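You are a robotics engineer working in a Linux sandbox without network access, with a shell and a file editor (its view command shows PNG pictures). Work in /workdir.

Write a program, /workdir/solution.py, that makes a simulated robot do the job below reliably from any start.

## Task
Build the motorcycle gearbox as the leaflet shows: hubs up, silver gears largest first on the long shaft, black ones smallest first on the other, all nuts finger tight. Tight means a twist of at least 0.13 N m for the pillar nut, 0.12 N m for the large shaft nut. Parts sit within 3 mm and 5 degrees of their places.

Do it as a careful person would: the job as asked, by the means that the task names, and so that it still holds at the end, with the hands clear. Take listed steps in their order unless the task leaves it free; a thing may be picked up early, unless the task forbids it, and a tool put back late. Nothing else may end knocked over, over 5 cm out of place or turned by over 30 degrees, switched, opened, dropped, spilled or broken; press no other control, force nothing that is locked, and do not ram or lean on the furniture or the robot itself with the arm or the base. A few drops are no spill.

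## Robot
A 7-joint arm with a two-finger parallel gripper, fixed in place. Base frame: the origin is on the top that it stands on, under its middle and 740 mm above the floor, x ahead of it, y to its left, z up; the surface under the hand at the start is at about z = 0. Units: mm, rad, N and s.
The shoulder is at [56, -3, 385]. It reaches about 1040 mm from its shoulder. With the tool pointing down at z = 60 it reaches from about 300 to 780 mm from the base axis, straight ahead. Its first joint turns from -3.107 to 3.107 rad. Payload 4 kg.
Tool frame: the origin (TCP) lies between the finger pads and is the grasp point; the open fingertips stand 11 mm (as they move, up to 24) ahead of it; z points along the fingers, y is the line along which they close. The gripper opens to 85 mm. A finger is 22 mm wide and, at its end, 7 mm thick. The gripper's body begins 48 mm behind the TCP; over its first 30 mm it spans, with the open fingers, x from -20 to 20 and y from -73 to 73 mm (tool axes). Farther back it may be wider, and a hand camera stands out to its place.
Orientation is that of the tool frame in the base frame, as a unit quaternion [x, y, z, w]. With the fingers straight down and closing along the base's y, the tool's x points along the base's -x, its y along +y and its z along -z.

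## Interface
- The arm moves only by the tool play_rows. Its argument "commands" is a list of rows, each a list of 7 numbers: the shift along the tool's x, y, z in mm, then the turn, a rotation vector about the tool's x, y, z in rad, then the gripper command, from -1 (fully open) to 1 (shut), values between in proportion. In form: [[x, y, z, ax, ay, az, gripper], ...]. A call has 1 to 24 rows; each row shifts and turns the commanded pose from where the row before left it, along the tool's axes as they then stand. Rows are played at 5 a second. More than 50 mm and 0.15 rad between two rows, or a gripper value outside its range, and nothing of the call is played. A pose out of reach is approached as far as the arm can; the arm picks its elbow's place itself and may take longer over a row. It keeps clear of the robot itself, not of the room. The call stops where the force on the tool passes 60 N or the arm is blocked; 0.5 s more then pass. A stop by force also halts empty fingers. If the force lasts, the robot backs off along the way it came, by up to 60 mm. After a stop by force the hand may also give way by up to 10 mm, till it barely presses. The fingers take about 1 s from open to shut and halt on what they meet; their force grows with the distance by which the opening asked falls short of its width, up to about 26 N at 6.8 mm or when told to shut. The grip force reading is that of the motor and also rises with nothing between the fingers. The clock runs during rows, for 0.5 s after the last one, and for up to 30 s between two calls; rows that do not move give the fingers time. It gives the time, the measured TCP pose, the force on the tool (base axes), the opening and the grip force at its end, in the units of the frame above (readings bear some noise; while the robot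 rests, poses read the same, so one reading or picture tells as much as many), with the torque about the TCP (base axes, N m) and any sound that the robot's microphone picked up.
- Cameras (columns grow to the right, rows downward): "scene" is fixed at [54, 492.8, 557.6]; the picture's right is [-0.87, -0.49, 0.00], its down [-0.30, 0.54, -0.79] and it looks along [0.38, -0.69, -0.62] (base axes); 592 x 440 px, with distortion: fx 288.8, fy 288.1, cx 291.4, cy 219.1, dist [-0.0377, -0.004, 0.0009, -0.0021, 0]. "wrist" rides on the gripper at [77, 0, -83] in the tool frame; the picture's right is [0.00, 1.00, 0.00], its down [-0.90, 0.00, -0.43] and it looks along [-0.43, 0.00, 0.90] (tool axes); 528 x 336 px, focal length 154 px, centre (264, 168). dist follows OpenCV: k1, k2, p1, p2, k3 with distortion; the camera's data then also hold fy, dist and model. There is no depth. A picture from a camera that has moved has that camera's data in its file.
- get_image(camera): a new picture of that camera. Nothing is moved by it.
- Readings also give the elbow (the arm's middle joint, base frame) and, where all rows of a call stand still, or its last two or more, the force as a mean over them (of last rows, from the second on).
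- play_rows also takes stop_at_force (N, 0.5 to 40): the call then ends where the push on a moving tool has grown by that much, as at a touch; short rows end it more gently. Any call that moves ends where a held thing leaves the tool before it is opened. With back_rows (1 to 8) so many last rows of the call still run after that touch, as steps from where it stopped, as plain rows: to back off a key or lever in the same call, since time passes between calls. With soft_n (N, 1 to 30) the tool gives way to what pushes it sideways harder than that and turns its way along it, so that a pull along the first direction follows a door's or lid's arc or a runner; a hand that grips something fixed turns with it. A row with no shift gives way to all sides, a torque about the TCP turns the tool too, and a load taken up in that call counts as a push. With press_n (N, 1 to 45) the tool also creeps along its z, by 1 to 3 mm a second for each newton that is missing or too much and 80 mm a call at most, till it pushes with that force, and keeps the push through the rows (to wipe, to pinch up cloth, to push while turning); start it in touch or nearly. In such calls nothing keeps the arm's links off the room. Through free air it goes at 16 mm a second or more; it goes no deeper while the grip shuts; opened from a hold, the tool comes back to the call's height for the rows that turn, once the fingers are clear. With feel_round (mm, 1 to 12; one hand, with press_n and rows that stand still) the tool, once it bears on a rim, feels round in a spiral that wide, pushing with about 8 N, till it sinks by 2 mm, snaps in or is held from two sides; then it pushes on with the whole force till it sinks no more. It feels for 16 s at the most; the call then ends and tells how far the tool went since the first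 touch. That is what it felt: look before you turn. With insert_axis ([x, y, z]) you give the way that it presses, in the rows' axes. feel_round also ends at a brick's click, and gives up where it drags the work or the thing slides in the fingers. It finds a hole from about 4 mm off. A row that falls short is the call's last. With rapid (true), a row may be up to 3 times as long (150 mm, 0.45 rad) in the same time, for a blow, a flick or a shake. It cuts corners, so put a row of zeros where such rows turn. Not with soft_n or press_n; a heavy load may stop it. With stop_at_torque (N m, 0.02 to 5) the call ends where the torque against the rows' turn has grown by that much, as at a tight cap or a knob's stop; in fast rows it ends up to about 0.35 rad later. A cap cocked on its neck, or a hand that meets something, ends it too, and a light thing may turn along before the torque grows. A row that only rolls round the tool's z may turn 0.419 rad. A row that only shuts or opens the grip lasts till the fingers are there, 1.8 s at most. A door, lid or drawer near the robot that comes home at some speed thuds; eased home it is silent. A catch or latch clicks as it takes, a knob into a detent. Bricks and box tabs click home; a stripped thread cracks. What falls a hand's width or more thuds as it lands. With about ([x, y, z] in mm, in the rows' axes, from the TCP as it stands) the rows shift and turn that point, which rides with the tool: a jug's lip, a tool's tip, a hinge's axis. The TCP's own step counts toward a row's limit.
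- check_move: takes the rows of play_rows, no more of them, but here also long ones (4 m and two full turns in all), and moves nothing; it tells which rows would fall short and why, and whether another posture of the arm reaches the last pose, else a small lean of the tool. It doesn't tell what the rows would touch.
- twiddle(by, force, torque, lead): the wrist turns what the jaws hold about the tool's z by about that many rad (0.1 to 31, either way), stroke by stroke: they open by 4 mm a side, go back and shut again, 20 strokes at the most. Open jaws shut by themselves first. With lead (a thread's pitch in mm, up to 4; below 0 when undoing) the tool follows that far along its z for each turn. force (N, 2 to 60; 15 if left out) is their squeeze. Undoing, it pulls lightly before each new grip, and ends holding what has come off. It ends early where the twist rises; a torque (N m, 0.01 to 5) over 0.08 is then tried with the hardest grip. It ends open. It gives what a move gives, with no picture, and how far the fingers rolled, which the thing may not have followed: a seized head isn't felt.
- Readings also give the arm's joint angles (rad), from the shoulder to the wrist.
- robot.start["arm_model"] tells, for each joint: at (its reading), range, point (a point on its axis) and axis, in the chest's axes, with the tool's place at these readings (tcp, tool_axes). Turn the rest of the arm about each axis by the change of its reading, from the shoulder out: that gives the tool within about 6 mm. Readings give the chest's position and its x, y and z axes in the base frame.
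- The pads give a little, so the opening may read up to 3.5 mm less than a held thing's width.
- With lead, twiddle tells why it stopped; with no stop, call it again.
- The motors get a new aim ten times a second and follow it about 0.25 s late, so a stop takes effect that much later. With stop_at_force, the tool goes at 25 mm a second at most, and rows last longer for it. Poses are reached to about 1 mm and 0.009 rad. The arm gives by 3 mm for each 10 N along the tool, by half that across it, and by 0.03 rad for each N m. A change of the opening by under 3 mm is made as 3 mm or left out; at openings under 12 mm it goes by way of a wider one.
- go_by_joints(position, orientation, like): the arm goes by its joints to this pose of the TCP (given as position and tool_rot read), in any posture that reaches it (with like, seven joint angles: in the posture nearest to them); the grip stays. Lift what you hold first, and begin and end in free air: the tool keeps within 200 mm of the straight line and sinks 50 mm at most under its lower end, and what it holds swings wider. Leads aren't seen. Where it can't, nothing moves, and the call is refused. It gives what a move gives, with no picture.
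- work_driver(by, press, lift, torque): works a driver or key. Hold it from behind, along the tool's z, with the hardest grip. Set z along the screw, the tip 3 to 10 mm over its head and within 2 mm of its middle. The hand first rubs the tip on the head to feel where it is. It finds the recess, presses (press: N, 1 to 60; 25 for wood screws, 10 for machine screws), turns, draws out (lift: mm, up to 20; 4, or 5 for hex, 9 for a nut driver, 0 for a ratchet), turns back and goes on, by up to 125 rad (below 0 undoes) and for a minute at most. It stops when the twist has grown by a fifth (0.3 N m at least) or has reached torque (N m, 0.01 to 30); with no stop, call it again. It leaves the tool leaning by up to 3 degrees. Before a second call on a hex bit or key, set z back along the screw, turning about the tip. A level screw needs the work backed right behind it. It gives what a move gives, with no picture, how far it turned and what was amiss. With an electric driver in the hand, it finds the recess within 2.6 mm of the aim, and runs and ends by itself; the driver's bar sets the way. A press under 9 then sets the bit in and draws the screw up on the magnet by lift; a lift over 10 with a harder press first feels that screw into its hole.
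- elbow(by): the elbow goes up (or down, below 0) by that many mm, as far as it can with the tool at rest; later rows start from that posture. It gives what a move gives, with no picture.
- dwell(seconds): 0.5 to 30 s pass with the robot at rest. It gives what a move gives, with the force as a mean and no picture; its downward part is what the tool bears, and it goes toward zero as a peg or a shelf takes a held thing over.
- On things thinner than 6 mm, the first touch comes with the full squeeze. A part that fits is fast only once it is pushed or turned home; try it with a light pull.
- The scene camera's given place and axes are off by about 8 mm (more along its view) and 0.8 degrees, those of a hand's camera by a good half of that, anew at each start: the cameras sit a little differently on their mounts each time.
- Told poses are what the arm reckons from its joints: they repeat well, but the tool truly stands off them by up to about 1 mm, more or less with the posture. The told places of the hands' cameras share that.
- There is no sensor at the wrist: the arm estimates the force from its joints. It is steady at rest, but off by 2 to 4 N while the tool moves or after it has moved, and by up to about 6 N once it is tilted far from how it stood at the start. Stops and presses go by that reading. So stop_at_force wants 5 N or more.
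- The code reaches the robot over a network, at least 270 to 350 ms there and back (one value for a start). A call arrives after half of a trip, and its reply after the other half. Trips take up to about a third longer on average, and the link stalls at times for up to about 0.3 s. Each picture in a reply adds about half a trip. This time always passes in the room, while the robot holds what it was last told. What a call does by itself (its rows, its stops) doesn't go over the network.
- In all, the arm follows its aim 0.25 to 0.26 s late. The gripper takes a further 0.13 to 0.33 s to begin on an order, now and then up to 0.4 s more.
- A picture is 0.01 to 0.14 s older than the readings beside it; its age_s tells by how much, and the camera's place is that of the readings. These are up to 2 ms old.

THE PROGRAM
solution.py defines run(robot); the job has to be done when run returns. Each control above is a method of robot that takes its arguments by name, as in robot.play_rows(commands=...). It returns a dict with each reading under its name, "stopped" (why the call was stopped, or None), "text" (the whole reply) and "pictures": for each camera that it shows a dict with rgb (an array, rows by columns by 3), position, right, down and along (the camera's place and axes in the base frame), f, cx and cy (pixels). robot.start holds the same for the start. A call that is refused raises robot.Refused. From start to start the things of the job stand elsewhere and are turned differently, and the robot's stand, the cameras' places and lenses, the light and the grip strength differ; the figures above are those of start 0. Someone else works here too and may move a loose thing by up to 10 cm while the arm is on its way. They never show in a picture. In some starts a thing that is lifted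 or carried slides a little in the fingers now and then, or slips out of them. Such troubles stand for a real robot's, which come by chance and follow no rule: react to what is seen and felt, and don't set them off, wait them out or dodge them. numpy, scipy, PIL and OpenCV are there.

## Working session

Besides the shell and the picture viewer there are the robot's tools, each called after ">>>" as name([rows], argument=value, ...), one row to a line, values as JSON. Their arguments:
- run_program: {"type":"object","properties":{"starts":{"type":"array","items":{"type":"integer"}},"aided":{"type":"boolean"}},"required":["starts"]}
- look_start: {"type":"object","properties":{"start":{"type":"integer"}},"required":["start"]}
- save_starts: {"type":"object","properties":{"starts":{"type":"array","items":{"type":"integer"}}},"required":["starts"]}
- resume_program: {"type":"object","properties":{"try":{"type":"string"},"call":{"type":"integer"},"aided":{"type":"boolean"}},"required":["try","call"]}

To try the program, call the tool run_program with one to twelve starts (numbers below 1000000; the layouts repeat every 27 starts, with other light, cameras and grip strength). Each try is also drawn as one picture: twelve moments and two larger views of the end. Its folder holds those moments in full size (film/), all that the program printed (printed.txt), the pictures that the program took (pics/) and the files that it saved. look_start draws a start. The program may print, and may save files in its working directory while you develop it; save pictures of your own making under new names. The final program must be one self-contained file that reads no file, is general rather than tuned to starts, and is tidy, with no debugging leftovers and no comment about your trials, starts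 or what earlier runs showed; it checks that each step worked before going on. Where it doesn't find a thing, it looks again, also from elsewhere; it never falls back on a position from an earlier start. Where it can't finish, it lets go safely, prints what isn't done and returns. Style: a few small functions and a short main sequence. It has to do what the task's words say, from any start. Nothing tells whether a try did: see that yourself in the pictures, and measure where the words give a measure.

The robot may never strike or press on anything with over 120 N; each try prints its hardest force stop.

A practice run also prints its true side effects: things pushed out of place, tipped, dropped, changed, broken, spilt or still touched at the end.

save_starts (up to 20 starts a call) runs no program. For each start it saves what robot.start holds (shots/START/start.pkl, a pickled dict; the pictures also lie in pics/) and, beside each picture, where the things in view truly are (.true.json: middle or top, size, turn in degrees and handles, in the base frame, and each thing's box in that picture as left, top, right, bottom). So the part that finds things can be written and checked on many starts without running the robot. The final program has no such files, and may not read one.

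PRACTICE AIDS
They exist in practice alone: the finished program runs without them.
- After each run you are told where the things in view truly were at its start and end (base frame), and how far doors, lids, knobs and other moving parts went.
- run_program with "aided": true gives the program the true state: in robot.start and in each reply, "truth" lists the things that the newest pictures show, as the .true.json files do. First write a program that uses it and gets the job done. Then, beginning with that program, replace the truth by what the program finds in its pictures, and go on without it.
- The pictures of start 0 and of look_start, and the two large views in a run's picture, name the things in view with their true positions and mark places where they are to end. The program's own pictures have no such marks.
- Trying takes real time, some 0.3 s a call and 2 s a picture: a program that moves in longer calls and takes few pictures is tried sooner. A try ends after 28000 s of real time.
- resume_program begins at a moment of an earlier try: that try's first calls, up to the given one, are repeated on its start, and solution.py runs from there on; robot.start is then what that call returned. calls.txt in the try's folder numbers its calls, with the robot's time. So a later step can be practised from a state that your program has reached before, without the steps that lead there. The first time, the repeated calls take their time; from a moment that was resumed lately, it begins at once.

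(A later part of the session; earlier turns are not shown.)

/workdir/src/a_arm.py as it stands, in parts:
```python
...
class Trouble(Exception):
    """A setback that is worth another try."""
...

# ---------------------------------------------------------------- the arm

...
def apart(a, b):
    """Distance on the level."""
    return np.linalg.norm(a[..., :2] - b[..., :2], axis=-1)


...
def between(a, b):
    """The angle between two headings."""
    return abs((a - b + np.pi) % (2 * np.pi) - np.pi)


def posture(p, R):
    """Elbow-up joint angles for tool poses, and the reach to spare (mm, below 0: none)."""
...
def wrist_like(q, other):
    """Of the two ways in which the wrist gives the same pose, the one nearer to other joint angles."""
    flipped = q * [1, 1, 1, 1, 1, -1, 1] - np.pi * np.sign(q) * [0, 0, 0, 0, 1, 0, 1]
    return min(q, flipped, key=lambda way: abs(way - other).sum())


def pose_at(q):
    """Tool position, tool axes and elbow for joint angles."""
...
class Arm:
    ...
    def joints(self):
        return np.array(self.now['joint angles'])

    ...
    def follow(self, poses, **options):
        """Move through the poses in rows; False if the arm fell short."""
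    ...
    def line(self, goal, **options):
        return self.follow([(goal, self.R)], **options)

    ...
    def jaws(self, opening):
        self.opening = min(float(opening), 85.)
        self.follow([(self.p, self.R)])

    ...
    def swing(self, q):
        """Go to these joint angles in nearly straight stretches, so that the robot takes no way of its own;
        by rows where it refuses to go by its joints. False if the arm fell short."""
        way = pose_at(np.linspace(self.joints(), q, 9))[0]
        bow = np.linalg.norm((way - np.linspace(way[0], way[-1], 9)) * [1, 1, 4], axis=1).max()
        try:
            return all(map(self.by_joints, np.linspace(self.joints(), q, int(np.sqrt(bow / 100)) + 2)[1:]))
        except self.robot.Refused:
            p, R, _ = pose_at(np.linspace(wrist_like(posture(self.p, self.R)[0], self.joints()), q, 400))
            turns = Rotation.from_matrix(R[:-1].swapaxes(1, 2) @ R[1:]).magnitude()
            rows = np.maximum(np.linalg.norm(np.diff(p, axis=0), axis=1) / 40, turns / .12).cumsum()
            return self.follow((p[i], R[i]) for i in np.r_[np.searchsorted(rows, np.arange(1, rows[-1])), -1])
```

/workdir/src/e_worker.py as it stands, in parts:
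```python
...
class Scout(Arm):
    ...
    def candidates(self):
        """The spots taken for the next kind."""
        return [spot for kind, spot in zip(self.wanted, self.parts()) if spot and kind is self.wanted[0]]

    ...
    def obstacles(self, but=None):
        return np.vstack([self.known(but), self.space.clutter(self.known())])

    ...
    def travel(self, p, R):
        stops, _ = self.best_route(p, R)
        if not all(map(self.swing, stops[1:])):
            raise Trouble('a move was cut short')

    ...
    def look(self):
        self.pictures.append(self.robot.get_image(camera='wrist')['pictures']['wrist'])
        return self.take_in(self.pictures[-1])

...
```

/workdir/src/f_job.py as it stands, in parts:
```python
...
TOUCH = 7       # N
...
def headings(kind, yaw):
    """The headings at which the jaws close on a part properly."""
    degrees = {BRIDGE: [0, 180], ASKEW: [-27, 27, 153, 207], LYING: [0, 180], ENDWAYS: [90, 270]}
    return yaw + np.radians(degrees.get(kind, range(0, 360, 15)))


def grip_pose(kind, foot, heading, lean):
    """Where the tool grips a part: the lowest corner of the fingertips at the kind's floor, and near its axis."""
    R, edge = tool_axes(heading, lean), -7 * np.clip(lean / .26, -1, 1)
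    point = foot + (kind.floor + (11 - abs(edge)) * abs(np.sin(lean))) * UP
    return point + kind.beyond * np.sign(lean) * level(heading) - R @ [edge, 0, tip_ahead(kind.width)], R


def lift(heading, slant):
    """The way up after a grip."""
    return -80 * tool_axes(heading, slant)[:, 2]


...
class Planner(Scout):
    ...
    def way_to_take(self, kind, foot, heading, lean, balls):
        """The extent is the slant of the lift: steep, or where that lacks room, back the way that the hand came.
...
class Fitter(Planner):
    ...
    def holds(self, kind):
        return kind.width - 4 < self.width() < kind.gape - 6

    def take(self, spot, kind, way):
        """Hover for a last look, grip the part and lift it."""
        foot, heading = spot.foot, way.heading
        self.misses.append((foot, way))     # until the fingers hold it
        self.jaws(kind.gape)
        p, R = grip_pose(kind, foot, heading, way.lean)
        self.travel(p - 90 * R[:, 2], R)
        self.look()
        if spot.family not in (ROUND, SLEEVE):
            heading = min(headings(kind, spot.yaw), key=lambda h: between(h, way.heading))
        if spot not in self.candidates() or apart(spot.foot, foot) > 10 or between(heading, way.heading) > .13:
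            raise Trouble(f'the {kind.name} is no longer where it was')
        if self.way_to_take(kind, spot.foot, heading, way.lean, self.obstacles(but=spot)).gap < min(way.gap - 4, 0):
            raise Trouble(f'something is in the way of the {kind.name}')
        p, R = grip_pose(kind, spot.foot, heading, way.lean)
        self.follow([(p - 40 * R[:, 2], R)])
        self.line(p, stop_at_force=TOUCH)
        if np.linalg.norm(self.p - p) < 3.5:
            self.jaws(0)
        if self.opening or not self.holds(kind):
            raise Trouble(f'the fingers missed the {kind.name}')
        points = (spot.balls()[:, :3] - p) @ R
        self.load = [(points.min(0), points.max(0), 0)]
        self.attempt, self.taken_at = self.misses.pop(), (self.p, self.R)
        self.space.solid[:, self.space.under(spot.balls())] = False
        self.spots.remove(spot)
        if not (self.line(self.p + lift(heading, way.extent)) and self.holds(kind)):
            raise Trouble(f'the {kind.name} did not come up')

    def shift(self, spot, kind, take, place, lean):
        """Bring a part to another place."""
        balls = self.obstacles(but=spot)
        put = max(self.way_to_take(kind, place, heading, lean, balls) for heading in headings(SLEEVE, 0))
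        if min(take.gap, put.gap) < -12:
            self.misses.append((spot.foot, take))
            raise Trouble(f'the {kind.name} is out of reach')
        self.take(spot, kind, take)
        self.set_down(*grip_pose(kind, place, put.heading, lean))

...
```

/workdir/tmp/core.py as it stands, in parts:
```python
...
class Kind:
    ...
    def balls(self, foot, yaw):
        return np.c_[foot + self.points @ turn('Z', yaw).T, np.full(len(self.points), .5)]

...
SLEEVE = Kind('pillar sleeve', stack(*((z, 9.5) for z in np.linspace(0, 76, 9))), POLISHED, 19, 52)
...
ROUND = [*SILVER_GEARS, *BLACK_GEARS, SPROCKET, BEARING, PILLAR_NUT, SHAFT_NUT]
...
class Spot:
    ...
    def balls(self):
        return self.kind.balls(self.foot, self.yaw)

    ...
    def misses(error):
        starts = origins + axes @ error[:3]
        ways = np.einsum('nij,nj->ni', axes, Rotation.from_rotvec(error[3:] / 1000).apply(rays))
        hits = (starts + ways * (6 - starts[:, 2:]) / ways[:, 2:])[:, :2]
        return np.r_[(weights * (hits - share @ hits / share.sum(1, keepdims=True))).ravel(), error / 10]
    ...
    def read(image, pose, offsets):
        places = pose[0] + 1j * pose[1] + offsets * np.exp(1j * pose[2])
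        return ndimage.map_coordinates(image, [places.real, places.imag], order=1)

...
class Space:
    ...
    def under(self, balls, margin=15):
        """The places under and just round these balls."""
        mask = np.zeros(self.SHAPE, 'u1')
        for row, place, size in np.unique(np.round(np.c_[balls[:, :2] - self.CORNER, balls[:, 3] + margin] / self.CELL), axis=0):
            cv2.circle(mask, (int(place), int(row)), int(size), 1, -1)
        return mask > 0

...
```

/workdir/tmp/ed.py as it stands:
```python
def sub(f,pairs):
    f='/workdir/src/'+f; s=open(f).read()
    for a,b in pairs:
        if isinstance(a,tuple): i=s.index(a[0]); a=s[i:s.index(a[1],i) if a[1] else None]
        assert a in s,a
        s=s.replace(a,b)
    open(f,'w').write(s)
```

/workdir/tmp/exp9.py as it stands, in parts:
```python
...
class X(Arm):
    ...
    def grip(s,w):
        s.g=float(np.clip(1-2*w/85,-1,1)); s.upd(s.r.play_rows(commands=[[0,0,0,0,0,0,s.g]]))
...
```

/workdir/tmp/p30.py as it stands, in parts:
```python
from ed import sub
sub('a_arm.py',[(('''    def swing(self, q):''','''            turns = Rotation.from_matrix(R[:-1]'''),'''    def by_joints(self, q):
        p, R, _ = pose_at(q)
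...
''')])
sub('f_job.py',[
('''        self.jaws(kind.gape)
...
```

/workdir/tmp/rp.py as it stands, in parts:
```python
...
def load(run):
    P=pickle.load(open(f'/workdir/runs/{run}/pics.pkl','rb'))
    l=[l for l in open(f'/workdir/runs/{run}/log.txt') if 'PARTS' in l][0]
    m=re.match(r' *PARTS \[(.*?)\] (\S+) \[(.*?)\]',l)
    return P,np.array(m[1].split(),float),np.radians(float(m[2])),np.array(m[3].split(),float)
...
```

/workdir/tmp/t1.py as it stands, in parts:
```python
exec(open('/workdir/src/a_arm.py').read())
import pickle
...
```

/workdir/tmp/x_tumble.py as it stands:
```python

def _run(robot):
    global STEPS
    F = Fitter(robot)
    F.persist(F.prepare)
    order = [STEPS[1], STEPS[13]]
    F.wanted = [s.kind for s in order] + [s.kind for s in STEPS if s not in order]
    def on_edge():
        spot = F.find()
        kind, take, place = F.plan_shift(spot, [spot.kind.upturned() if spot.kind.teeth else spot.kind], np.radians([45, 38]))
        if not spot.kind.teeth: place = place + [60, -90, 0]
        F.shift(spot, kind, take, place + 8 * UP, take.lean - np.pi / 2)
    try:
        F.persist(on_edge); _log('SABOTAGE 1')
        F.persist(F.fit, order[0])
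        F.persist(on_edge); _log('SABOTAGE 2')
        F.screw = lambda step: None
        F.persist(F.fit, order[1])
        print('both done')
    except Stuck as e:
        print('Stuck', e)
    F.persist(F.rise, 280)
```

>>> run_program(starts=[297,298,282])

```text
start 297: the program ran to its end; ended at 475 s after 194 calls; force stops 0; side effects: none; picture: runs/029_start297/film.png
truly, at the start (base frame, mm): largest silver gear middle [699.0, -286.0, 9.0], turned 57.0 degrees; smallest black gear middle [549.0, -52.0, 9.0], turned 83.0 degrees; large silver gear middle [598.0, -228.0, 9.0], turned 105.0 degrees; small black gear middle [330.0, 30.0, 9.0], turned -36.0 degrees; small silver gear middle [763.0, -445.0, 9.0], turned 126.0 degrees; large black gear middle [419.0, 256.0, 9.0], turned -178.0 degrees; smallest silver gear middle [774.0, -338.0, 9.0], turned -135.0 degrees; largest black gear middle [265.0, -187.0, 9.0], turned -143.0 degrees; pillar sleeve middle [448.0, 147.0, 38.0], turned -106.0 degrees; red shaft bearing middle [602.0, 1.0, 5.0], turned -146.0 degrees; pillar sleeve middle [498.0, 130.0, 38.0], turned -178.0 degrees; red shaft bearing middle [605.0, -126.0, 5.0], turned 41.0 degrees; bearing bridge middle [487.0, 72.0, 6.0], turned 178.0 degrees; front sprocket middle [844.0, -225.0, 8.0], turned 110.0 degrees; pillar nut middle [217.0, 320.0, 6.0], turned 98.0 degrees; pillar nut middle [628.0, -443.0, 6.0], turned 143.0 degrees
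truly, at the end (base frame, mm): largest silver gear middle [699.0, -286.0, 9.0], turned 57.0 degrees; smallest black gear middle [450.0, -348.0, 12.0], turned 88.0 degrees; large silver gear middle [598.0, -228.0, 9.0], turned 105.0 degrees; small black gear middle [330.0, 30.0, 9.0], turned -36.0 degrees; small silver gear middle [763.0, -445.0, 9.0], turned 126.0 degrees; large black gear middle [419.0, 256.0, 9.0], turned -178.0 degrees; smallest silver gear middle [774.0, -338.0, 9.0], turned -135.0 degrees; largest black gear middle [265.0, -187.0, 9.0], turned -143.0 degrees; pillar sleeve middle [448.0, 147.0, 38.0], turned -106.0 degrees; red shaft bearing middle [602.0, 1.0, 5.0], turned -146.0 degrees; pillar sleeve middle [498.0, 130.0, 38.0], turned -178.0 degrees; red shaft bearing middle [605.0, -126.0, 5.0], turned 41.0 degrees; bearing bridge middle [487.0, 72.0, 6.0], turned 178.0 degrees; front sprocket middle [844.0, -225.0, 8.0], turned 110.0 degrees; pillar nut middle [217.0, 320.0, 6.0], turned 98.0 degrees; pillar nut middle [628.0, -443.0, 6.0], turned 143.0 degrees
Stuck something is in the way of the smallest black gear

start 298: the program ran to its end; ended at 466 s after 184 calls; force stops 0; side effects: none; picture: runs/029_start298/film.png
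truly, at the start (base frame, mm): largest silver gear middle [324.0, -270.0, 9.0], turned -103.0 degrees; smallest black gear middle [360.0, -159.0, 9.0], turned 23.0 degrees; large silver gear middle [163.0, -307.0, 9.0], turned 89.0 degrees; small black gear middle [755.0, 52.0, 9.0], turned -89.0 degrees; small silver gear middle [-6.0, -164.0, 9.0], turned -69.0 degrees; large black gear middle [469.0, 40.0, 9.0], turned 115.0 degrees; smallest silver gear middle [88.0, -376.0, 9.0], turned -122.0 degrees; largest black gear middle [191.0, 126.0, 9.0], turned 127.0 degrees; pillar sleeve middle [584.0, 194.0, 38.0], turned 64.0 degrees; red shaft bearing middle [434.0, -52.0, 5.0], turned -91.0 degrees; pillar sleeve middle [514.0, 200.0, 38.0], turned 147.0 degrees; red shaft bearing middle [106.0, -237.0, 5.0], turned -74.0 degrees; bearing bridge middle [608.0, 258.0, 6.0], turned -69.0 degrees; front sprocket middle [313.0, -498.0, 8.0], turned 40.0 degrees; pillar nut middle [248.0, -232.0, 6.0], turned 104.0 degrees; large shaft nut middle [213.0, -362.0, 6.0], turned 139.0 degrees
truly, at the end (base frame, mm): largest silver gear middle [324.0, -270.0, 9.0], turned -103.0 degrees; smallest black gear middle [448.0, 342.0, 12.0], turned -88.0 degrees; large silver gear middle [163.0, -307.0, 9.0], turned 89.0 degrees; small black gear middle [755.0, 52.0, 9.0], turned -89.0 degrees; small silver gear middle [-6.0, -164.0, 9.0], turned -69.0 degrees; large black gear middle [469.0, 40.0, 9.0], turned 115.0 degrees; smallest silver gear middle [88.0, -376.0, 9.0], turned -122.0 degrees; largest black gear middle [191.0, 126.0, 9.0], turned 127.0 degrees; pillar sleeve middle [584.0, 194.0, 38.0], turned 64.0 degrees; red shaft bearing middle [434.0, -52.0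, 5.0], turned -91.0 degrees; pillar sleeve middle [514.0, 200.0, 38.0], turned 147.0 degrees; red shaft bearing middle [106.0, -237.0, 5.0], turned -74.0 degrees; bearing bridge middle [608.0, 258.0, 6.0], turned -69.0 degrees; front sprocket middle [313.0, -498.0, 8.0], turned 40.0 degrees; pillar nut middle [248.0, -232.0, 6.0], turned 104.0 degrees; large shaft nut middle [213.0, -362.0, 6.0], turned 139.0 degrees
Stuck something is in the way of the smallest black gear

start 282: the program ran to its end; ended at 66 s after 64 calls; force stops 0; side effects: none; picture: runs/029_start282/film.png
truly, at the start (base frame, mm): largest silver gear middle [389.0, 410.0, 9.0], turned 31.0 degrees; smallest black gear middle [-74.0, 341.0, 9.0], turned -164.0 degrees; large silver gear middle [776.0, 202.0, 9.0], turned -72.0 degrees; small black gear middle [58.0, 434.0, 9.0], turned -177.0 degrees; small silver gear middle [378.0, 104.0, 9.0], turned -110.0 degrees; large black gear middle [221.0, 232.0, 9.0], turned 163.0 degrees; smallest silver gear middle [851.0, 227.0, 9.0], turned 69.0 degrees; largest black gear middle [182.0, 93.0, 9.0], turned -78.0 degrees; pillar sleeve middle [292.0, 365.0, 38.0], turned 29.0 degrees; red shaft bearing middle [567.0, 321.0, 5.0], turned -26.0 degrees; pillar sleeve middle [134.0, 247.0, 9.0], turned -6.0 degrees; red shaft bearing middle [652.0, 395.0, 5.0], turned -76.0 degrees; bearing bridge middle [179.0, 314.0, 6.0], turned 2.0 degrees; front sprocket middle [686.0, 473.0, 8.0], turned -86.0 degrees; pillar nut middle [266.0, 411.0, 6.0], turned 24.0 degrees; pillar nut middle [740.0, 267.0, 6.0], turned 141.0 degrees
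truly, at the end (base frame, mm): largest silver gear middle [389.0, 410.0, 9.0], turned 31.0 degrees; smallest black gear middle [-74.0, 341.0, 9.0], turned -164.0 degrees; large silver gear middle [776.0, 202.0, 9.0], turned -72.0 degrees; small black gear middle [58.0, 434.0, 9.0], turned -177.0 degrees; small silver gear middle [378.0, 104.0, 9.0], turned -110.0 degrees; large black gear middle [221.0, 232.0, 9.0], turned 163.0 degrees; smallest silver gear middle [851.0, 227.0, 9.0], turned 69.0 degrees; largest black gear middle [182.0, 93.0, 9.0], turned -78.0 degrees; pillar sleeve middle [292.0, 365.0, 38.0], turned 29.0 degrees; red shaft bearing middle [567.0, 321.0, 5.0], turned -26.0 degrees; pillar sleeve middle [134.0, 247.0, 9.0], turned -6.0 degrees; red shaft bearing middle [652.0, 395.0, 5.0], turned -76.0 degrees; bearing bridge middle [179.0, 314.0, 6.0], turned 2.0 degrees; front sprocket middle [686.0, 473.0, 8.0], turned -86.0 degrees; pillar nut middle [266.0, 411.0, 6.0], turned 24.0 degrees; pillar nut middle [740.0, 267.0, 6.0], turned 141.0 degrees
CRASH Traceback (most recent call last):
  File "solution.py", line 1263, in run
    try: _run(r)
         ~~~~^^^
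  File "solution.py", line 1271, in _run
    F.persist(F.prepare)
    ~~~~~~~~~^^^^^^^^^^^
  File "solution.py", line 1187, in persist
    raise Stuck(reason)
<run_path>.Stuck: a move was cut short
```

```bash
cd /workdir; head -40 runs/029_start282/log.txt | cut -c1-230; for s in 297 298; do echo == $s; sed -n '/SABOTAGE 1/,$p' runs/029_start$s/log.txt | grep -vE "look_at|travel|withdraw|refused|^ *\. |  take|set_down|put_on" | cut -c1-110 | head -36; done
```

```text
 withdraw  [call 0 t=0 pic 0]
 prepare  [call 0 t=0 pic 0]
  . 1 1r  p=[ 92.9 450.7 395.5] F=[ 0.  -0.1  0. ] Mz=0.0 w=29.5 q3=-0.0 
  . 2 1r  p=[ 92.8 450.7 395.5] F=[ 0.  -0.2 -0.1] Mz=0.0 w=29.5 q3=-0.0 
  look_at [ 92. 448.   0.] 420 0.00 [call 3 t=3 pic 1]
   travel [125.7 378.7 337. ] h116l0 [call 3 t=3 pic 1]
    . 4 0r  p=[ 97.  443.3 388.3] F=[-0.3 -1.7  0.5] Mz=-0.05 w=29.5 q3=-0.0 stopped: the arm was blocked (arm near the robot's body); the commanded pose is now the measured one q=[1.464, 0.347, -0.03, 1.491, 0.012, 1.307, 1.518]
    TROUBLE a move was cut short
 withdraw  [call 4 t=5 pic 1]
 prepare  [call 4 t=5 pic 1]
  . 5 1r  p=[ 96.9 443.3 388.3] F=[-0.3 -1.9  0.6] Mz=-0.05 w=29.5 q3=-0.0 
  . 6 1r  p=[ 96.9 443.3 388.3] F=[-0.3 -1.8  0.6] Mz=-0.06 w=29.5 q3=-0.0 
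  look_at [ 92. 440.   0.] 420 0.00 [call 7 t=7 pic 2]
   travel [125.6 370.7 337. ] h116l-0 [call 7 t=7 pic 2]
    . 8 0r  p=[ 99.2 439.5 385.2] F=[ 0.4 -1.   0. ] Mz=0.06 w=29.5 q3=-0.0 stopped: the arm was blocked (arm near the robot's body); the commanded pose is now the measured one q=[1.463, 0.34, -0.023, 1.51, 0.009, 1.295, 1.466]
    TROUBLE a move was cut short
 withdraw  [call 8 t=9 pic 2]
 prepare  [call 8 t=9 pic 2]
  . 9 1r  p=[ 99.2 439.5 385.2] F=[ 0.3 -1.   0. ] Mz=0.06 w=29.5 q3=-0.0 
  . 10 1r  p=[ 99.2 439.5 385.2] F=[ 0.5 -0.9  0. ] Mz=0.06 w=29.5 q3=-0.0 
  look_at [100. 440.   0.] 420 0.00 [call 11 t=11 pic 3]
   travel [132.3 370.1 337. ] h115l0 [call 11 t=11 pic 3]
    . 12 0r  p=[103.4 433.5 380. ] F=[-0.9 -1.4  1. ] Mz=-0.03 w=29.5 q3=-0.0 stopped: the arm was blocked (arm near the robot's body); the commanded pose is now the measured one q=[1.459, 0.332, -0.01, 1.541, 0.003, 1.274, 1.391]
    TROUBLE a move was cut short
 withdraw  [call 12 t=14 pic 3]
 prepare  [call 12 t=14 pic 3]
  . 13 1r  p=[103.3 433.5 379.9] F=[-0.9 -1.4  1. ] Mz=-0.03 w=29.5 q3=-0.0 
  . 14 1r  p=[103.3 433.5 380. ] F=[-0.9 -1.5  1.2] Mz=-0.03 w=29.5 q3=-0.0 
  look_at [100. 432.   0.] 420 0.00 [call 15 t=16 pic 4]
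   travel [ 92.9 355.3 337. ] h85l0 [call 15 t=16 pic 4]
    . 16 0r  p=[103.6 432.8 379.8] F=[-0.4 -0.1  2.1] Mz=-0.01 w=29.5 q3=-0.0 stopped: the arm was blocked (arm near the robot's body); the commanded pose is now the measured one q=[1.461, 0.332, -0.01, 1.543, 0.003, 1.274, 1.375]
    TROUBLE a move was cut short
 withdraw  [call 16 t=18 pic 4]
 prepare  [call 16 t=18 pic 4]
  . 17 1r  p=[103.5 432.8 379.7] F=[-0.4 -0.2  2.3] Mz=0.0 w=29.5 q3=-0.0 
  . 18 1r  p=[103.5 432.8 379.7] F=[-0.5 -0.1  2.2] Mz=0.0 w=29.5 q3=-0.0 
  look_at [100. 432.   0.] 420 0.00 [call 19 t=20 pic 5]
   travel [ 92.9 355.3 337. ] h85l0 [call 19 t=20 pic 5]
    . 20 0r  p=[103.7 432.2 379.5] F=[-1.4  0.4  1.1] Mz=-0.02 w=29.5 q3=-0.0 stopped: the arm was blocked (arm near the robot's body); the commanded pose is now the measured one q=[1.461, 0.33, -0.009, 1.545, 0.002, 1.274, 1.361]
    TROUBLE a move was cut short
== 297
 SABOTAGE 1
 fit smallest black gear@-21 [call 89 t=220 pic 27]
  find -> <smallest black gear [ 448.8 -348.5    0. ] y-70 s33 n2>
  plan -> (gap 47.8 h-40 l0 z0.0) (gap 2.5 h345 l0 z41.0)
   TROUBLE something is in the way of the smallest black gear
 fit smallest black gear@-21 [call 97 t=234 pic 30]
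  find -> <smallest black gear [ 448.9 -348.4    0. ] y-79 s75 n4>
  plan -> (gap 47.8 h-79 l0 z0.0) (gap 2.5 h345 l0 z41.0)
   TROUBLE something is in the way of the smallest black gear
 fit smallest black gear@-21 [call 103 t=245 pic 32]
  find -> <smallest black gear [ 449.  -348.3    0. ] y-74 s120 n6>
  turn_over <smallest black gear [ 449.  -348.3    0. ] y-74 s120 n6> smallest black gear [1.2 1.1 1. ] [call 
   plan_shift -> smallest black gear (gap 14.6 h-74 l58 z0.3) [ 452. -344.    0.]
    TROUBLE something is in the way of the smallest black gear
 fit smallest black gear@-21 [call 112 t=264 pic 34]
  find -> <smallest black gear [ 448.9 -348.6    0. ] y-77 s160 n8>
  plan -> (gap 47.8 h-2 l0 z0.0) (gap 2.5 h345 l0 z41.0)
   TROUBLE something is in the way of the smallest black gear
 fit smallest black gear@-21 [call 120 t=283 pic 36]
  find -> <smallest black gear [ 449.  -348.8    0. ] y-77 s193 n10>
  plan -> (gap 47.8 h238 l0 z0.0) (gap 2.5 h345 l0 z41.0)
   TROUBLE something is in the way of the smallest black gear
 fit smallest black gear@-21 [call 126 t=297 pic 38]
  find -> <smallest black gear [ 448.9 -348.7    0. ] y-77 s241 n12>
  turn_over <smallest black gear [ 448.9 -348.7    0. ] y-77 s241 n12> smallest black gear [ 0.   0.1 -0.1  0.
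   plan_shift -> smallest black gear (gap 40.0 h43 l0 z0.0) [ 452. -344.    0.]
    TROUBLE something is in the way of the smallest black gear
 fit smallest black gear@-21 [call 132 t=313 pic 40]
  find -> <smallest black gear [ 449.2 -348.7    0. ] y-70 s275 n14>
  plan -> (gap 47.8 h200 l0 z0.0) (gap 2.5 h345 l0 z41.0)
   TROUBLE something is in the way of the smallest black gear
 fit smallest black gear@-21 [call 138 t=332 pic 42]
  find -> <smallest black gear [ 449.1 -348.7    0. ] y-74 s320 n16>
  plan -> (gap 47.8 h91 l0 z0.0) (gap 2.5 h345 l0 z41.0)
   TROUBLE something is in the way of the smallest black gear
 fit smallest black gear@-21 [call 144 t=352 pic 44]
== 298
 SABOTAGE 1
 fit smallest black gear@-21 [call 78 t=210 pic 24]
  find -> <smallest black gear [448.4 342.6   0. ] y26 s32 n2>
  plan -> (gap 47.8 h41 l0 z0.0) (gap 2.5 h360 l0 z41.0)
   TROUBLE something is in the way of the smallest black gear
 fit smallest black gear@-21 [call 86 t=225 pic 27]
  find -> <smallest black gear [448.4 342.8   0. ] y18 s71 n4>
  plan -> (gap 47.8 h78 l0 z0.0) (gap 2.5 h360 l0 z41.0)
   TROUBLE something is in the way of the smallest black gear
 fit smallest black gear@-21 [call 92 t=235 pic 29]
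  find -> <smallest black gear [448.6 342.6   0. ] y25 s105 n6>
  turn_over <smallest black gear [448.6 342.6   0. ] y25 s105 n6> smallest black gear [1.2 1.1 1. ] [call 94 t
   plan_shift -> smallest black gear (gap 10.6 h25 l58 z0.3) [444. 352.   0.]
    TROUBLE something is in the way of the smallest black gear
 fit smallest black gear@-21 [call 100 t=252 pic 31]
  find -> <smallest black gear [448.4 342.6   0. ] y7 s145 n8>
  plan -> (gap 47.8 h7 l0 z0.0) (gap 2.5 h360 l0 z41.0)
   TROUBLE something is in the way of the smallest black gear
 fit smallest black gear@-21 [call 110 t=274 pic 33]
  find -> <smallest black gear [448.5 342.5   0. ] y20 s188 n10>
  plan -> (gap 47.8 h320 l0 z0.0) (gap 2.5 h360 l0 z41.0)
   TROUBLE something is in the way of the smallest black gear
 fit smallest black gear@-21 [call 116 t=287 pic 35]
  find -> <smallest black gear [448.5 342.4   0. ] y26 s232 n12>
  turn_over <smallest black gear [448.5 342.4   0. ] y26 s232 n12> smallest black gear [ 0.   0.1 -0.1  0.3 -0
   plan_shift -> smallest black gear (gap 40.0 h116 l0 z0.0) [444. 352.   0.]
    TROUBLE something is in the way of the smallest black gear
 fit smallest black gear@-21 [call 122 t=303 pic 37]
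  find -> <smallest black gear [448.3 342.7   0. ] y21 s264 n14>
  plan -> (gap 47.8 h156 l0 z0.0) (gap 2.5 h360 l0 z41.0)
   TROUBLE something is in the way of the smallest black gear
 fit smallest black gear@-21 [call 128 t=320 pic 39]
  find -> <smallest black gear [447.9 342.5   0. ] y31 s299 n16>
  plan -> (gap 47.8 h271 l0 z0.0) (gap 2.5 h360 l0 z41.0)
   TROUBLE something is in the way of the smallest black gear
 fit smallest black gear@-21 [call 134 t=339 pic 41]
```

```bash
cd /workdir; head -16 runs/028_start282/log.txt | cut -c1-230; sed -n 40,200p runs/029_start282/log.txt | grep -E "travel|stopped" | tail -4 | cut -c1-230; grep -l "arm was blocked" runs/*/log.txt; grep -h "arm was blocked" runs/02[2-7]*/log.txt | cut -c1-220 | head; python - <<'E'
import pickle,glob,numpy as np
for s in range(27):
    try: d=pickle.load(open(f'/workdir/shots/{s}/start.pkl','rb'))
    except Exception as e: continue
    print(s,np.round(d['pictures']['scene']['position']).tolist(),np.round(d['position']).tolist(),end=' | ')
E
```

```text
 withdraw  [call 0 t=0 pic 0]
 prepare  [call 0 t=0 pic 0]
  . 1 1r  p=[ 92.9 450.7 395.5] F=[ 0.  -0.1  0. ] Mz=0.0 w=29.5 q3=-0.0 
  . 2 1r  p=[ 92.8 450.7 395.5] F=[ 0.  -0.2 -0.1] Mz=0.0 w=29.5 q3=-0.0 
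  look_at [ 92. 448.   0.] 420 0.00 [call 3 t=3 pic 1]
   travel [125.7 378.7 337. ] h116l0 [call 3 t=3 pic 1]
    . 4 0r  p=[ 97.  443.3 387.9] F=[-0.3 -1.7  0.6] Mz=-0.05 w=29.5 q3=-0.0 stopped: the arm was blocked (arm near the robot's body); the commanded pose is now the measured one q=[1.464, 0.347, -0.03, 1.492, 0.01, 1.306, 1.515]
    TROUBLE a move was cut short
 withdraw  [call 4 t=5 pic 1]
 prepare  [call 4 t=5 pic 1]
  . 5 1r  p=[ 96.9 443.3 387.9] F=[-0.3 -1.8  0.7] Mz=-0.05 w=29.5 q3=-0.0 
  . 6 1r  p=[ 96.9 443.3 387.9] F=[-0.3 -1.8  0.7] Mz=-0.05 w=29.5 q3=-0.0 
  look_at [ 92. 440.   0.] 420 0.00 [call 7 t=7 pic 2]
   travel [125.6 370.7 337. ] h116l-0 [call 7 t=7 pic 2]
    . 8 0r  p=[ 99.3 439.1 384.8] F=[ 0.5 -1.   0.2] Mz=0.07 w=29.5 q3=-0.0 stopped: the arm was blocked (arm near the robot's body); the commanded pose is now the measured one q=[1.463, 0.34, -0.023, 1.511, 0.009, 1.293, 1.457]
    TROUBLE a move was cut short
   travel [ 99.3 347.5 337. ] h84l0 [call 59 t=60 pic 15]
    . 60 0r  p=[107.3 423.  376. ] F=[-0.2 -2.1  1.2] Mz=0.17 w=29.5 q3=0.0 stopped: the arm was blocked (arm near the robot's body); the commanded pose is now the measured one q=[1.459, 0.319, 0.0, 1.571, 0.005, 1.267, 1.237]
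   travel [ 99.3 347.5 337. ] h84l0 [call 63 t=64 pic 16]
    . 64 0r  p=[107.4 422.3 375.4] F=[ 0.4 -1.5  0.5] Mz=0.18 w=29.5 q3=0.0 stopped: the arm was blocked (arm near the robot's body); the commanded pose is now the measured one q=[1.459, 0.318, 0.002, 1.576, 0.003, 1.264, 1.223]
runs/026_start241/log.txt
runs/028_start282/log.txt
runs/029_start282/log.txt
    . 85 2r {'feel_round': 7} p=[126.9 226.3 122.6] F=[-0.6 -1.6  0.5] Mz=-0.13 w=18.3 q3=-1.8 out of reach, approached as far as the arm can: row 2 (row 2: the arm would meet the robot's body; short by 0.0 mm and 0.0 ra
    . 88 1r {'stop_at_force': 7} p=[127.2 226.6 122.3] F=[ 0.1 -0.6  0.1] Mz=-0.04 w=18.3 q3=-2.0 stopped in row 1: the arm was blocked (hand on the robot's body); the commanded pose is now the measured one
0 [54.0, 493.0, 558.0] [282.0, -364.0, 384.0] | 1 [51.0, -642.0, 557.0] [506.0, 248.0, 310.0] | 2 [219.0, 647.0, 714.0] [143.0, 437.0, 394.0] | 3 [400.0, 494.0, 714.0] [62.0, 422.0, 357.0] | 4 [54.0, -497.0, 715.0] [281.0, -420.0, 350.0] | 5 [400.0, 498.0, 714.0] [187.0, 420.0, 330.0] | 6 [403.0, -643.0, 716.0] [462.0, 285.0, 375.0] | 7 [51.0, -493.0, 557.0] [459.0, 7.0, 407.0] | 8 [223.0, -494.0, 556.0] [424.0, 206.0, 328.0] | 9 [51.0, 642.0, 557.0] [334.0, 367.0, 356.0] | 10 [218.0, 494.0, 715.0] [564.0, -98.0, 304.0] | 11 [223.0, -494.0, 716.0] [532.0, -110.0, 340.0] | 12 [399.0, -491.0, 719.0] [269.0, 472.0, 317.0] | 13 [403.0, -492.0, 557.0] [537.0, 84.0, 330.0] | 14 [399.0, 498.0, 714.0] [432.0, 307.0, 384.0] | 15 [53.0, -494.0, 556.0] [393.0, -345.0, 386.0] | 16 [225.0, 494.0, 718.0] [292.0, -403.0, 382.0] | 17 [57.0, 497.0, 557.0] [456.0, -61.0, 408.0] | 18 [57.0, -497.0, 717.0] [495.0, 141.0, 380.0] | 19 [222.0, -496.0, 554.0] [435.0, 100.0, 398.0] | 20 [56.0, 646.0, 715.0] [472.0, 49.0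, 336.0] | 21 [218.0, 496.0, 554.0] [562.0, 63.0, 323.0] | 22 [401.0, 492.0, 717.0] [309.0, -383.0, 315.0] | 23 [57.0, -495.0, 558.0] [462.0, 286.0, 333.0] | 24 [221.0, 494.0, 556.0] [478.0, 259.0, 373.0] | 25 [48.0, 499.0, 554.0] [416.0, 160.0, 372.0] | 26 [402.0, -641.0, 559.0] [429.0, -167.0, 394.0] | 
```

View /workdir/runs/029_start282/film.png

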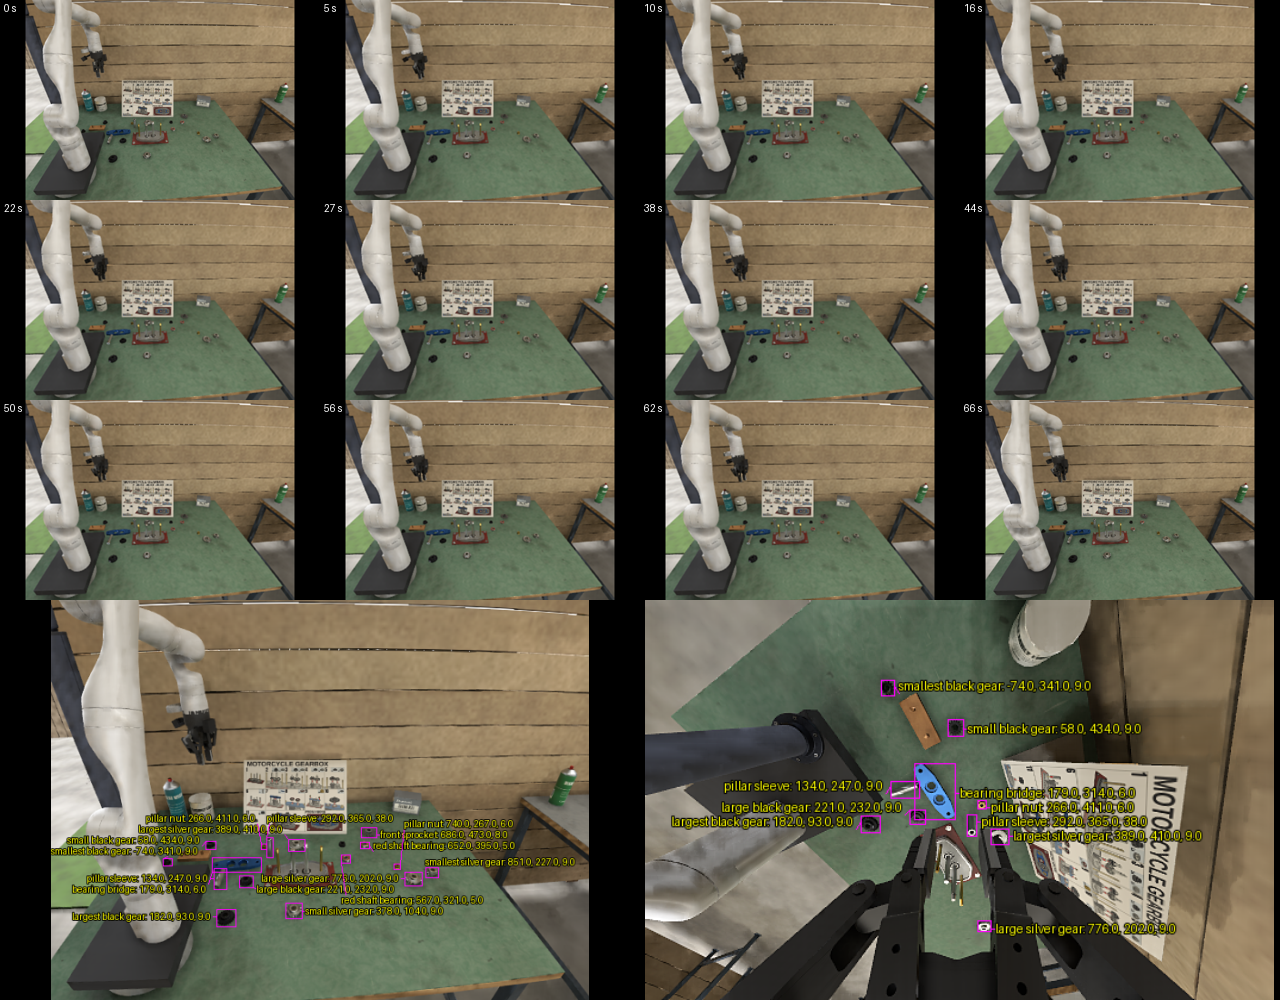

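```bash
cd /workdir/tmp; cat > p31.py <<'E'
from ed import sub
sub('a_arm.py',[(('''        """Go to these joint angles in nearly''','''# ------''') if 0 else ('''        """Go to these joint angles in nearly''','''        way = pose_at(np.linspace(self.joints(), q, 9))'''),'''        """Go to these joint angles in nearly straight stretches, so that the robot takes no way of its own;
        by rows where its own body keeps it from going by its joints. False if the arm fell short."""
''')])
s=open('/workdir/src/a_arm.py').read()
i=s.index('        try:\n            return all(map(self.by_joints')
s=s[:i]+'''        with suppress(self.robot.Refused):
            there = all(map(self.by_joints, np.linspace(self.joints(), q, int(np.sqrt(bow / 100)) + 2)[1:]))
            if there or "robot's body" not in self.now['text']:
                return there
        p, R, _ = pose_at(np.linspace(wrist_like(posture(self.p, self.R)[0], self.joints()), q, 400))
        turns = Rotation.from_matrix(R[:-1].swapaxes(1, 2) @ R[1:]).magnitude()
        rows = np.maximum(np.linalg.norm(np.diff(p, axis=0), axis=1) / 40, turns / .12).cumsum()
        return self.follow((p[i], R[i]) for i in np.r_[np.searchsorted(rows, np.arange(1, rows[-1])), -1])

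'''
open('/workdir/src/a_arm.py','w').write(s)
sub('f_job.py',[(('''    def take(self, spot, kind, way):''','''    def shift(self'''),'''    def grip(self, spot, kind, way):
        """Hover for a last look, go down and shut the jaws."""
        foot, heading = spot.foot, way.heading
        self.jaws(kind.gape)
        p, R = grip_pose(kind, foot, heading, way.lean)
        self.travel(p - 90 * R[:, 2], R)
        self.look()
        if spot.family not in (ROUND, SLEEVE):
            heading = min(headings(kind, spot.yaw), key=lambda h: between(h, way.heading))
        if spot not in self.candidates() or apart(spot.foot, foot) > 10 or between(heading, way.heading) > .13:
            raise Trouble(f'the {kind.name} is no longer where it was')
        if self.way_to_take(kind, spot.foot, heading, way.lean, self.obstacles(but=spot)).gap < min(way.gap - 4, 0):
            raise Trouble(f'something is in the way of the {kind.name}')
        p, R = grip_pose(kind, spot.foot, heading, way.lean)
        self.follow([(p - 40 * R[:, 2], R)])
        self.line(p, stop_at_force=TOUCH)
        if np.linalg.norm(self.p - p) < 3.5:
            self.jaws(0)
        if self.opening or not self.holds(kind):
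            raise Trouble(f'the fingers missed the {kind.name}')

    def take(self, spot, kind, way):
        """Grip the part and lift it."""
        self.attempt = spot.foot, way
        try:
            self.grip(spot, kind, way)
        except Trouble:
            self.misses.append(self.attempt)
            raise
        points = (spot.balls()[:, :3] - self.p) @ self.R
        self.load, self.taken_at = [(points.min(0), points.max(0), 0)], (self.p, self.R)
        self.space.solid[:, self.space.under(spot.balls())] = False
        self.spots.remove(spot)
        if not (self.line(self.p + lift(way.heading, way.extent)) and self.holds(kind)):
            raise Trouble(f'the {kind.name} did not come up')

''')])
E
python p31.py; ./build.sh tmp/x_tumble.py; tail -22 ../src/a_arm.py; head -3 ../src/b_view.py
```

```text
1297 solution.py
        self.follow([(self.p, self.R)])

    def by_joints(self, q):
        p, R, _ = pose_at(q)
        self.now = self.robot.go_by_joints(position=p.tolist(), like=q.tolist(),
                                           orientation=Rotation.from_matrix(R).as_quat().tolist())
        return self.arrived(p, R)

    def swing(self, q):
        """Go to these joint angles in nearly straight stretches, so that the robot takes no way of its own;
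        by rows where its own body keeps it from going by its joints. False if the arm fell short."""
        way = pose_at(np.linspace(self.joints(), q, 9))[0]
        bow = np.linalg.norm((way - np.linspace(way[0], way[-1], 9)) * [1, 1, 4], axis=1).max()
        with suppress(self.robot.Refused):
            there = all(map(self.by_joints, np.linspace(self.joints(), q, int(np.sqrt(bow / 100)) + 2)[1:]))
            if there or "robot's body" not in self.now['text']:
                return there
        p, R, _ = pose_at(np.linspace(wrist_like(posture(self.p, self.R)[0], self.joints()), q, 400))
        turns = Rotation.from_matrix(R[:-1].swapaxes(1, 2) @ R[1:]).magnitude()
        rows = np.maximum(np.linalg.norm(np.diff(p, axis=0), axis=1) / 40, turns / .12).cumsum()
        return self.follow((p[i], R[i]) for i in np.r_[np.searchsorted(rows, np.arange(1, rows[-1])), -1])


# ---------------------------------------------------------------- pictures
```

>>> run_program(starts=[297,298,282])

```text
start 297: the program ran to its end; ended at 623 s after 273 calls; force stops 0; side effects: none; picture: runs/030_start297/film.png
truly, at the start (base frame, mm): largest silver gear middle [699.0, -286.0, 9.0], turned 57.0 degrees; smallest black gear middle [549.0, -52.0, 9.0], turned 83.0 degrees; large silver gear middle [598.0, -228.0, 9.0], turned 105.0 degrees; small black gear middle [330.0, 30.0, 9.0], turned -36.0 degrees; small silver gear middle [763.0, -445.0, 9.0], turned 126.0 degrees; large black gear middle [419.0, 256.0, 9.0], turned -178.0 degrees; smallest silver gear middle [774.0, -338.0, 9.0], turned -135.0 degrees; largest black gear middle [265.0, -187.0, 9.0], turned -143.0 degrees; pillar sleeve middle [448.0, 147.0, 38.0], turned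 -106.0 degrees; red shaft bearing middle [602.0, 1.0, 5.0], turned -146.0 degrees; pillar sleeve middle [498.0, 130.0, 38.0], turned -178.0 degrees; red shaft bearing middle [605.0, -126.0, 5.0], turned 41.0 degrees; bearing bridge middle [487.0, 72.0, 6.0], turned 178.0 degrees; front sprocket middle [844.0, -225.0, 8.0], turned 110.0 degrees; pillar nut middle [217.0, 320.0, 6.0], turned 98.0 degrees; pillar nut middle [628.0, -443.0, 6.0], turned 143.0 degrees
truly, at the end (base frame, mm): largest silver gear middle [699.0, -286.0, 9.0], turned 57.0 degrees; smallest black gear middle [445.0, -91.0, 32.0], turned 180.0 degrees; large silver gear middle [598.0, -228.0, 9.0], turned 105.0 degrees; small black gear middle [330.0, 30.0, 9.0], turned -36.0 degrees; small silver gear middle [763.0, -445.0, 9.0], turned 126.0 degrees; large black gear middle [419.0, 256.0, 9.0], turned -178.0 degrees; smallest silver gear middle [774.0, -338.0, 9.0], turned -135.0 degrees; largest black gear middle [265.0, -187.0, 9.0], turned -143.0 degrees; pillar sleeve middle [448.0, 147.0, 38.0], turned -106.0 degrees; red shaft bearing middle [602.0, 1.0, 5.0], turned -146.0 degrees; pillar sleeve middle [498.0, 130.0, 38.0], turned -178.0 degrees; red shaft bearing middle [605.0, -126.0, 5.0], turned 41.0 degrees; bearing bridge middle [487.0, 72.0, 6.0], turned 178.0 degrees; front sprocket middle [844.0, -225.0, 8.0], turned 110.0 degrees; pillar nut middle [575.0, -433.0, 6.0], turned -100.0 degrees; pillar nut middle [509.0, -156.0, 121.0], turned 135.0 degrees
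both done

start 298: the program ran to its end; ended at 465 s after 184 calls; force stops 0; side effects: none; picture: runs/030_start298/film.png
truly, at the start (base frame, mm): largest silver gear middle [324.0, -270.0, 9.0], turned -103.0 degrees; smallest black gear middle [360.0, -159.0, 9.0], turned 23.0 degrees; large silver gear middle [163.0, -307.0, 9.0], turned 89.0 degrees; small black gear middle [755.0, 52.0, 9.0], turned -89.0 degrees; small silver gear middle [-6.0, -164.0, 9.0], turned -69.0 degrees; large black gear middle [469.0, 40.0, 9.0], turned 115.0 degrees; smallest silver gear middle [88.0, -376.0, 9.0], turned -122.0 degrees; largest black gear middle [191.0, 126.0, 9.0], turned 127.0 degrees; pillar sleeve middle [584.0, 194.0, 38.0], turned 64.0 degrees; red shaft bearing middle [434.0, -52.0, 5.0], turned -91.0 degrees; pillar sleeve middle [514.0, 200.0, 38.0], turned 147.0 degrees; red shaft bearing middle [106.0, -237.0, 5.0], turned -74.0 degrees; bearing bridge middle [608.0, 258.0, 6.0], turned -69.0 degrees; front sprocket middle [313.0, -498.0, 8.0], turned 40.0 degrees; pillar nut middle [248.0, -232.0, 6.0], turned 104.0 degrees; large shaft nut middle [213.0, -362.0, 6.0], turned 139.0 degrees
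truly, at the end (base frame, mm): largest silver gear middle [324.0, -270.0, 9.0], turned -103.0 degrees; smallest black gear middle [333.0, -20.0, 32.0], turned 164.0 degrees; large silver gear middle [163.0, -307.0, 9.0], turned 89.0 degrees; small black gear middle [755.0, 52.0, 9.0], turned -89.0 degrees; small silver gear middle [-6.0, -164.0, 9.0], turned -69.0 degrees; large black gear middle [469.0, 40.0, 9.0], turned 115.0 degrees; smallest silver gear middle [88.0, -376.0, 9.0], turned -122.0 degrees; largest black gear middle [191.0, 126.0, 9.0], turned 127.0 degrees; pillar sleeve middle [584.0, 194.0, 38.0], turned 64.0 degrees; red shaft bearing middle [434.0, -52.0, 5.0], turned -91.0 degrees; pillar sleeve middle [514.0, 200.0, 38.0], turned 147.0 degrees; red shaft bearing middle [106.0, -237.0, 5.0], turned -74.0 degrees; bearing bridge middle [608.0, 258.0, 6.0], turned -69.0 degrees; front sprocket middle [313.0, -498.0, 8.0], turned 40.0 degrees; pillar nut middle [269.0, -85.0, 121.0], turned 75.0 degrees; pillar nut middle [509.0, 255.0, 9.0], turned -179.0 degrees
both done

start 282: the program ran to its end; ended at 797 s after 363 calls; force stops 0; side effects: none; picture: runs/030_start282/film.png
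truly, at the start (base frame, mm): largest silver gear middle [389.0, 410.0, 9.0], turned 31.0 degrees; smallest black gear middle [-74.0, 341.0, 9.0], turned -164.0 degrees; large silver gear middle [776.0, 202.0, 9.0], turned -72.0 degrees; small black gear middle [58.0, 434.0, 9.0], turned -177.0 degrees; small silver gear middle [378.0, 104.0, 9.0], turned -110.0 degrees; large black gear middle [221.0, 232.0, 9.0], turned 163.0 degrees; smallest silver gear middle [851.0, 227.0, 9.0], turned 69.0 degrees; largest black gear middle [182.0, 93.0, 9.0], turned -78.0 degrees; pillar sleeve middle [292.0, 365.0, 38.0], turned 29.0 degrees; red shaft bearing middle [567.0, 321.0, 5.0], turned -26.0 degrees; pillar sleeve middle [134.0, 247.0, 9.0], turned -6.0 degrees; red shaft bearing middle [652.0, 395.0, 5.0], turned -76.0 degrees; bearing bridge middle [179.0, 314.0, 6.0], turned 2.0 degrees; front sprocket middle [686.0, 473.0, 8.0], turned -86.0 degrees; pillar nut middle [266.0, 411.0, 6.0], turned 24.0 degrees; pillar nut middle [740.0, 267.0, 6.0], turned 141.0 degrees
truly, at the end (base frame, mm): 
both done
```

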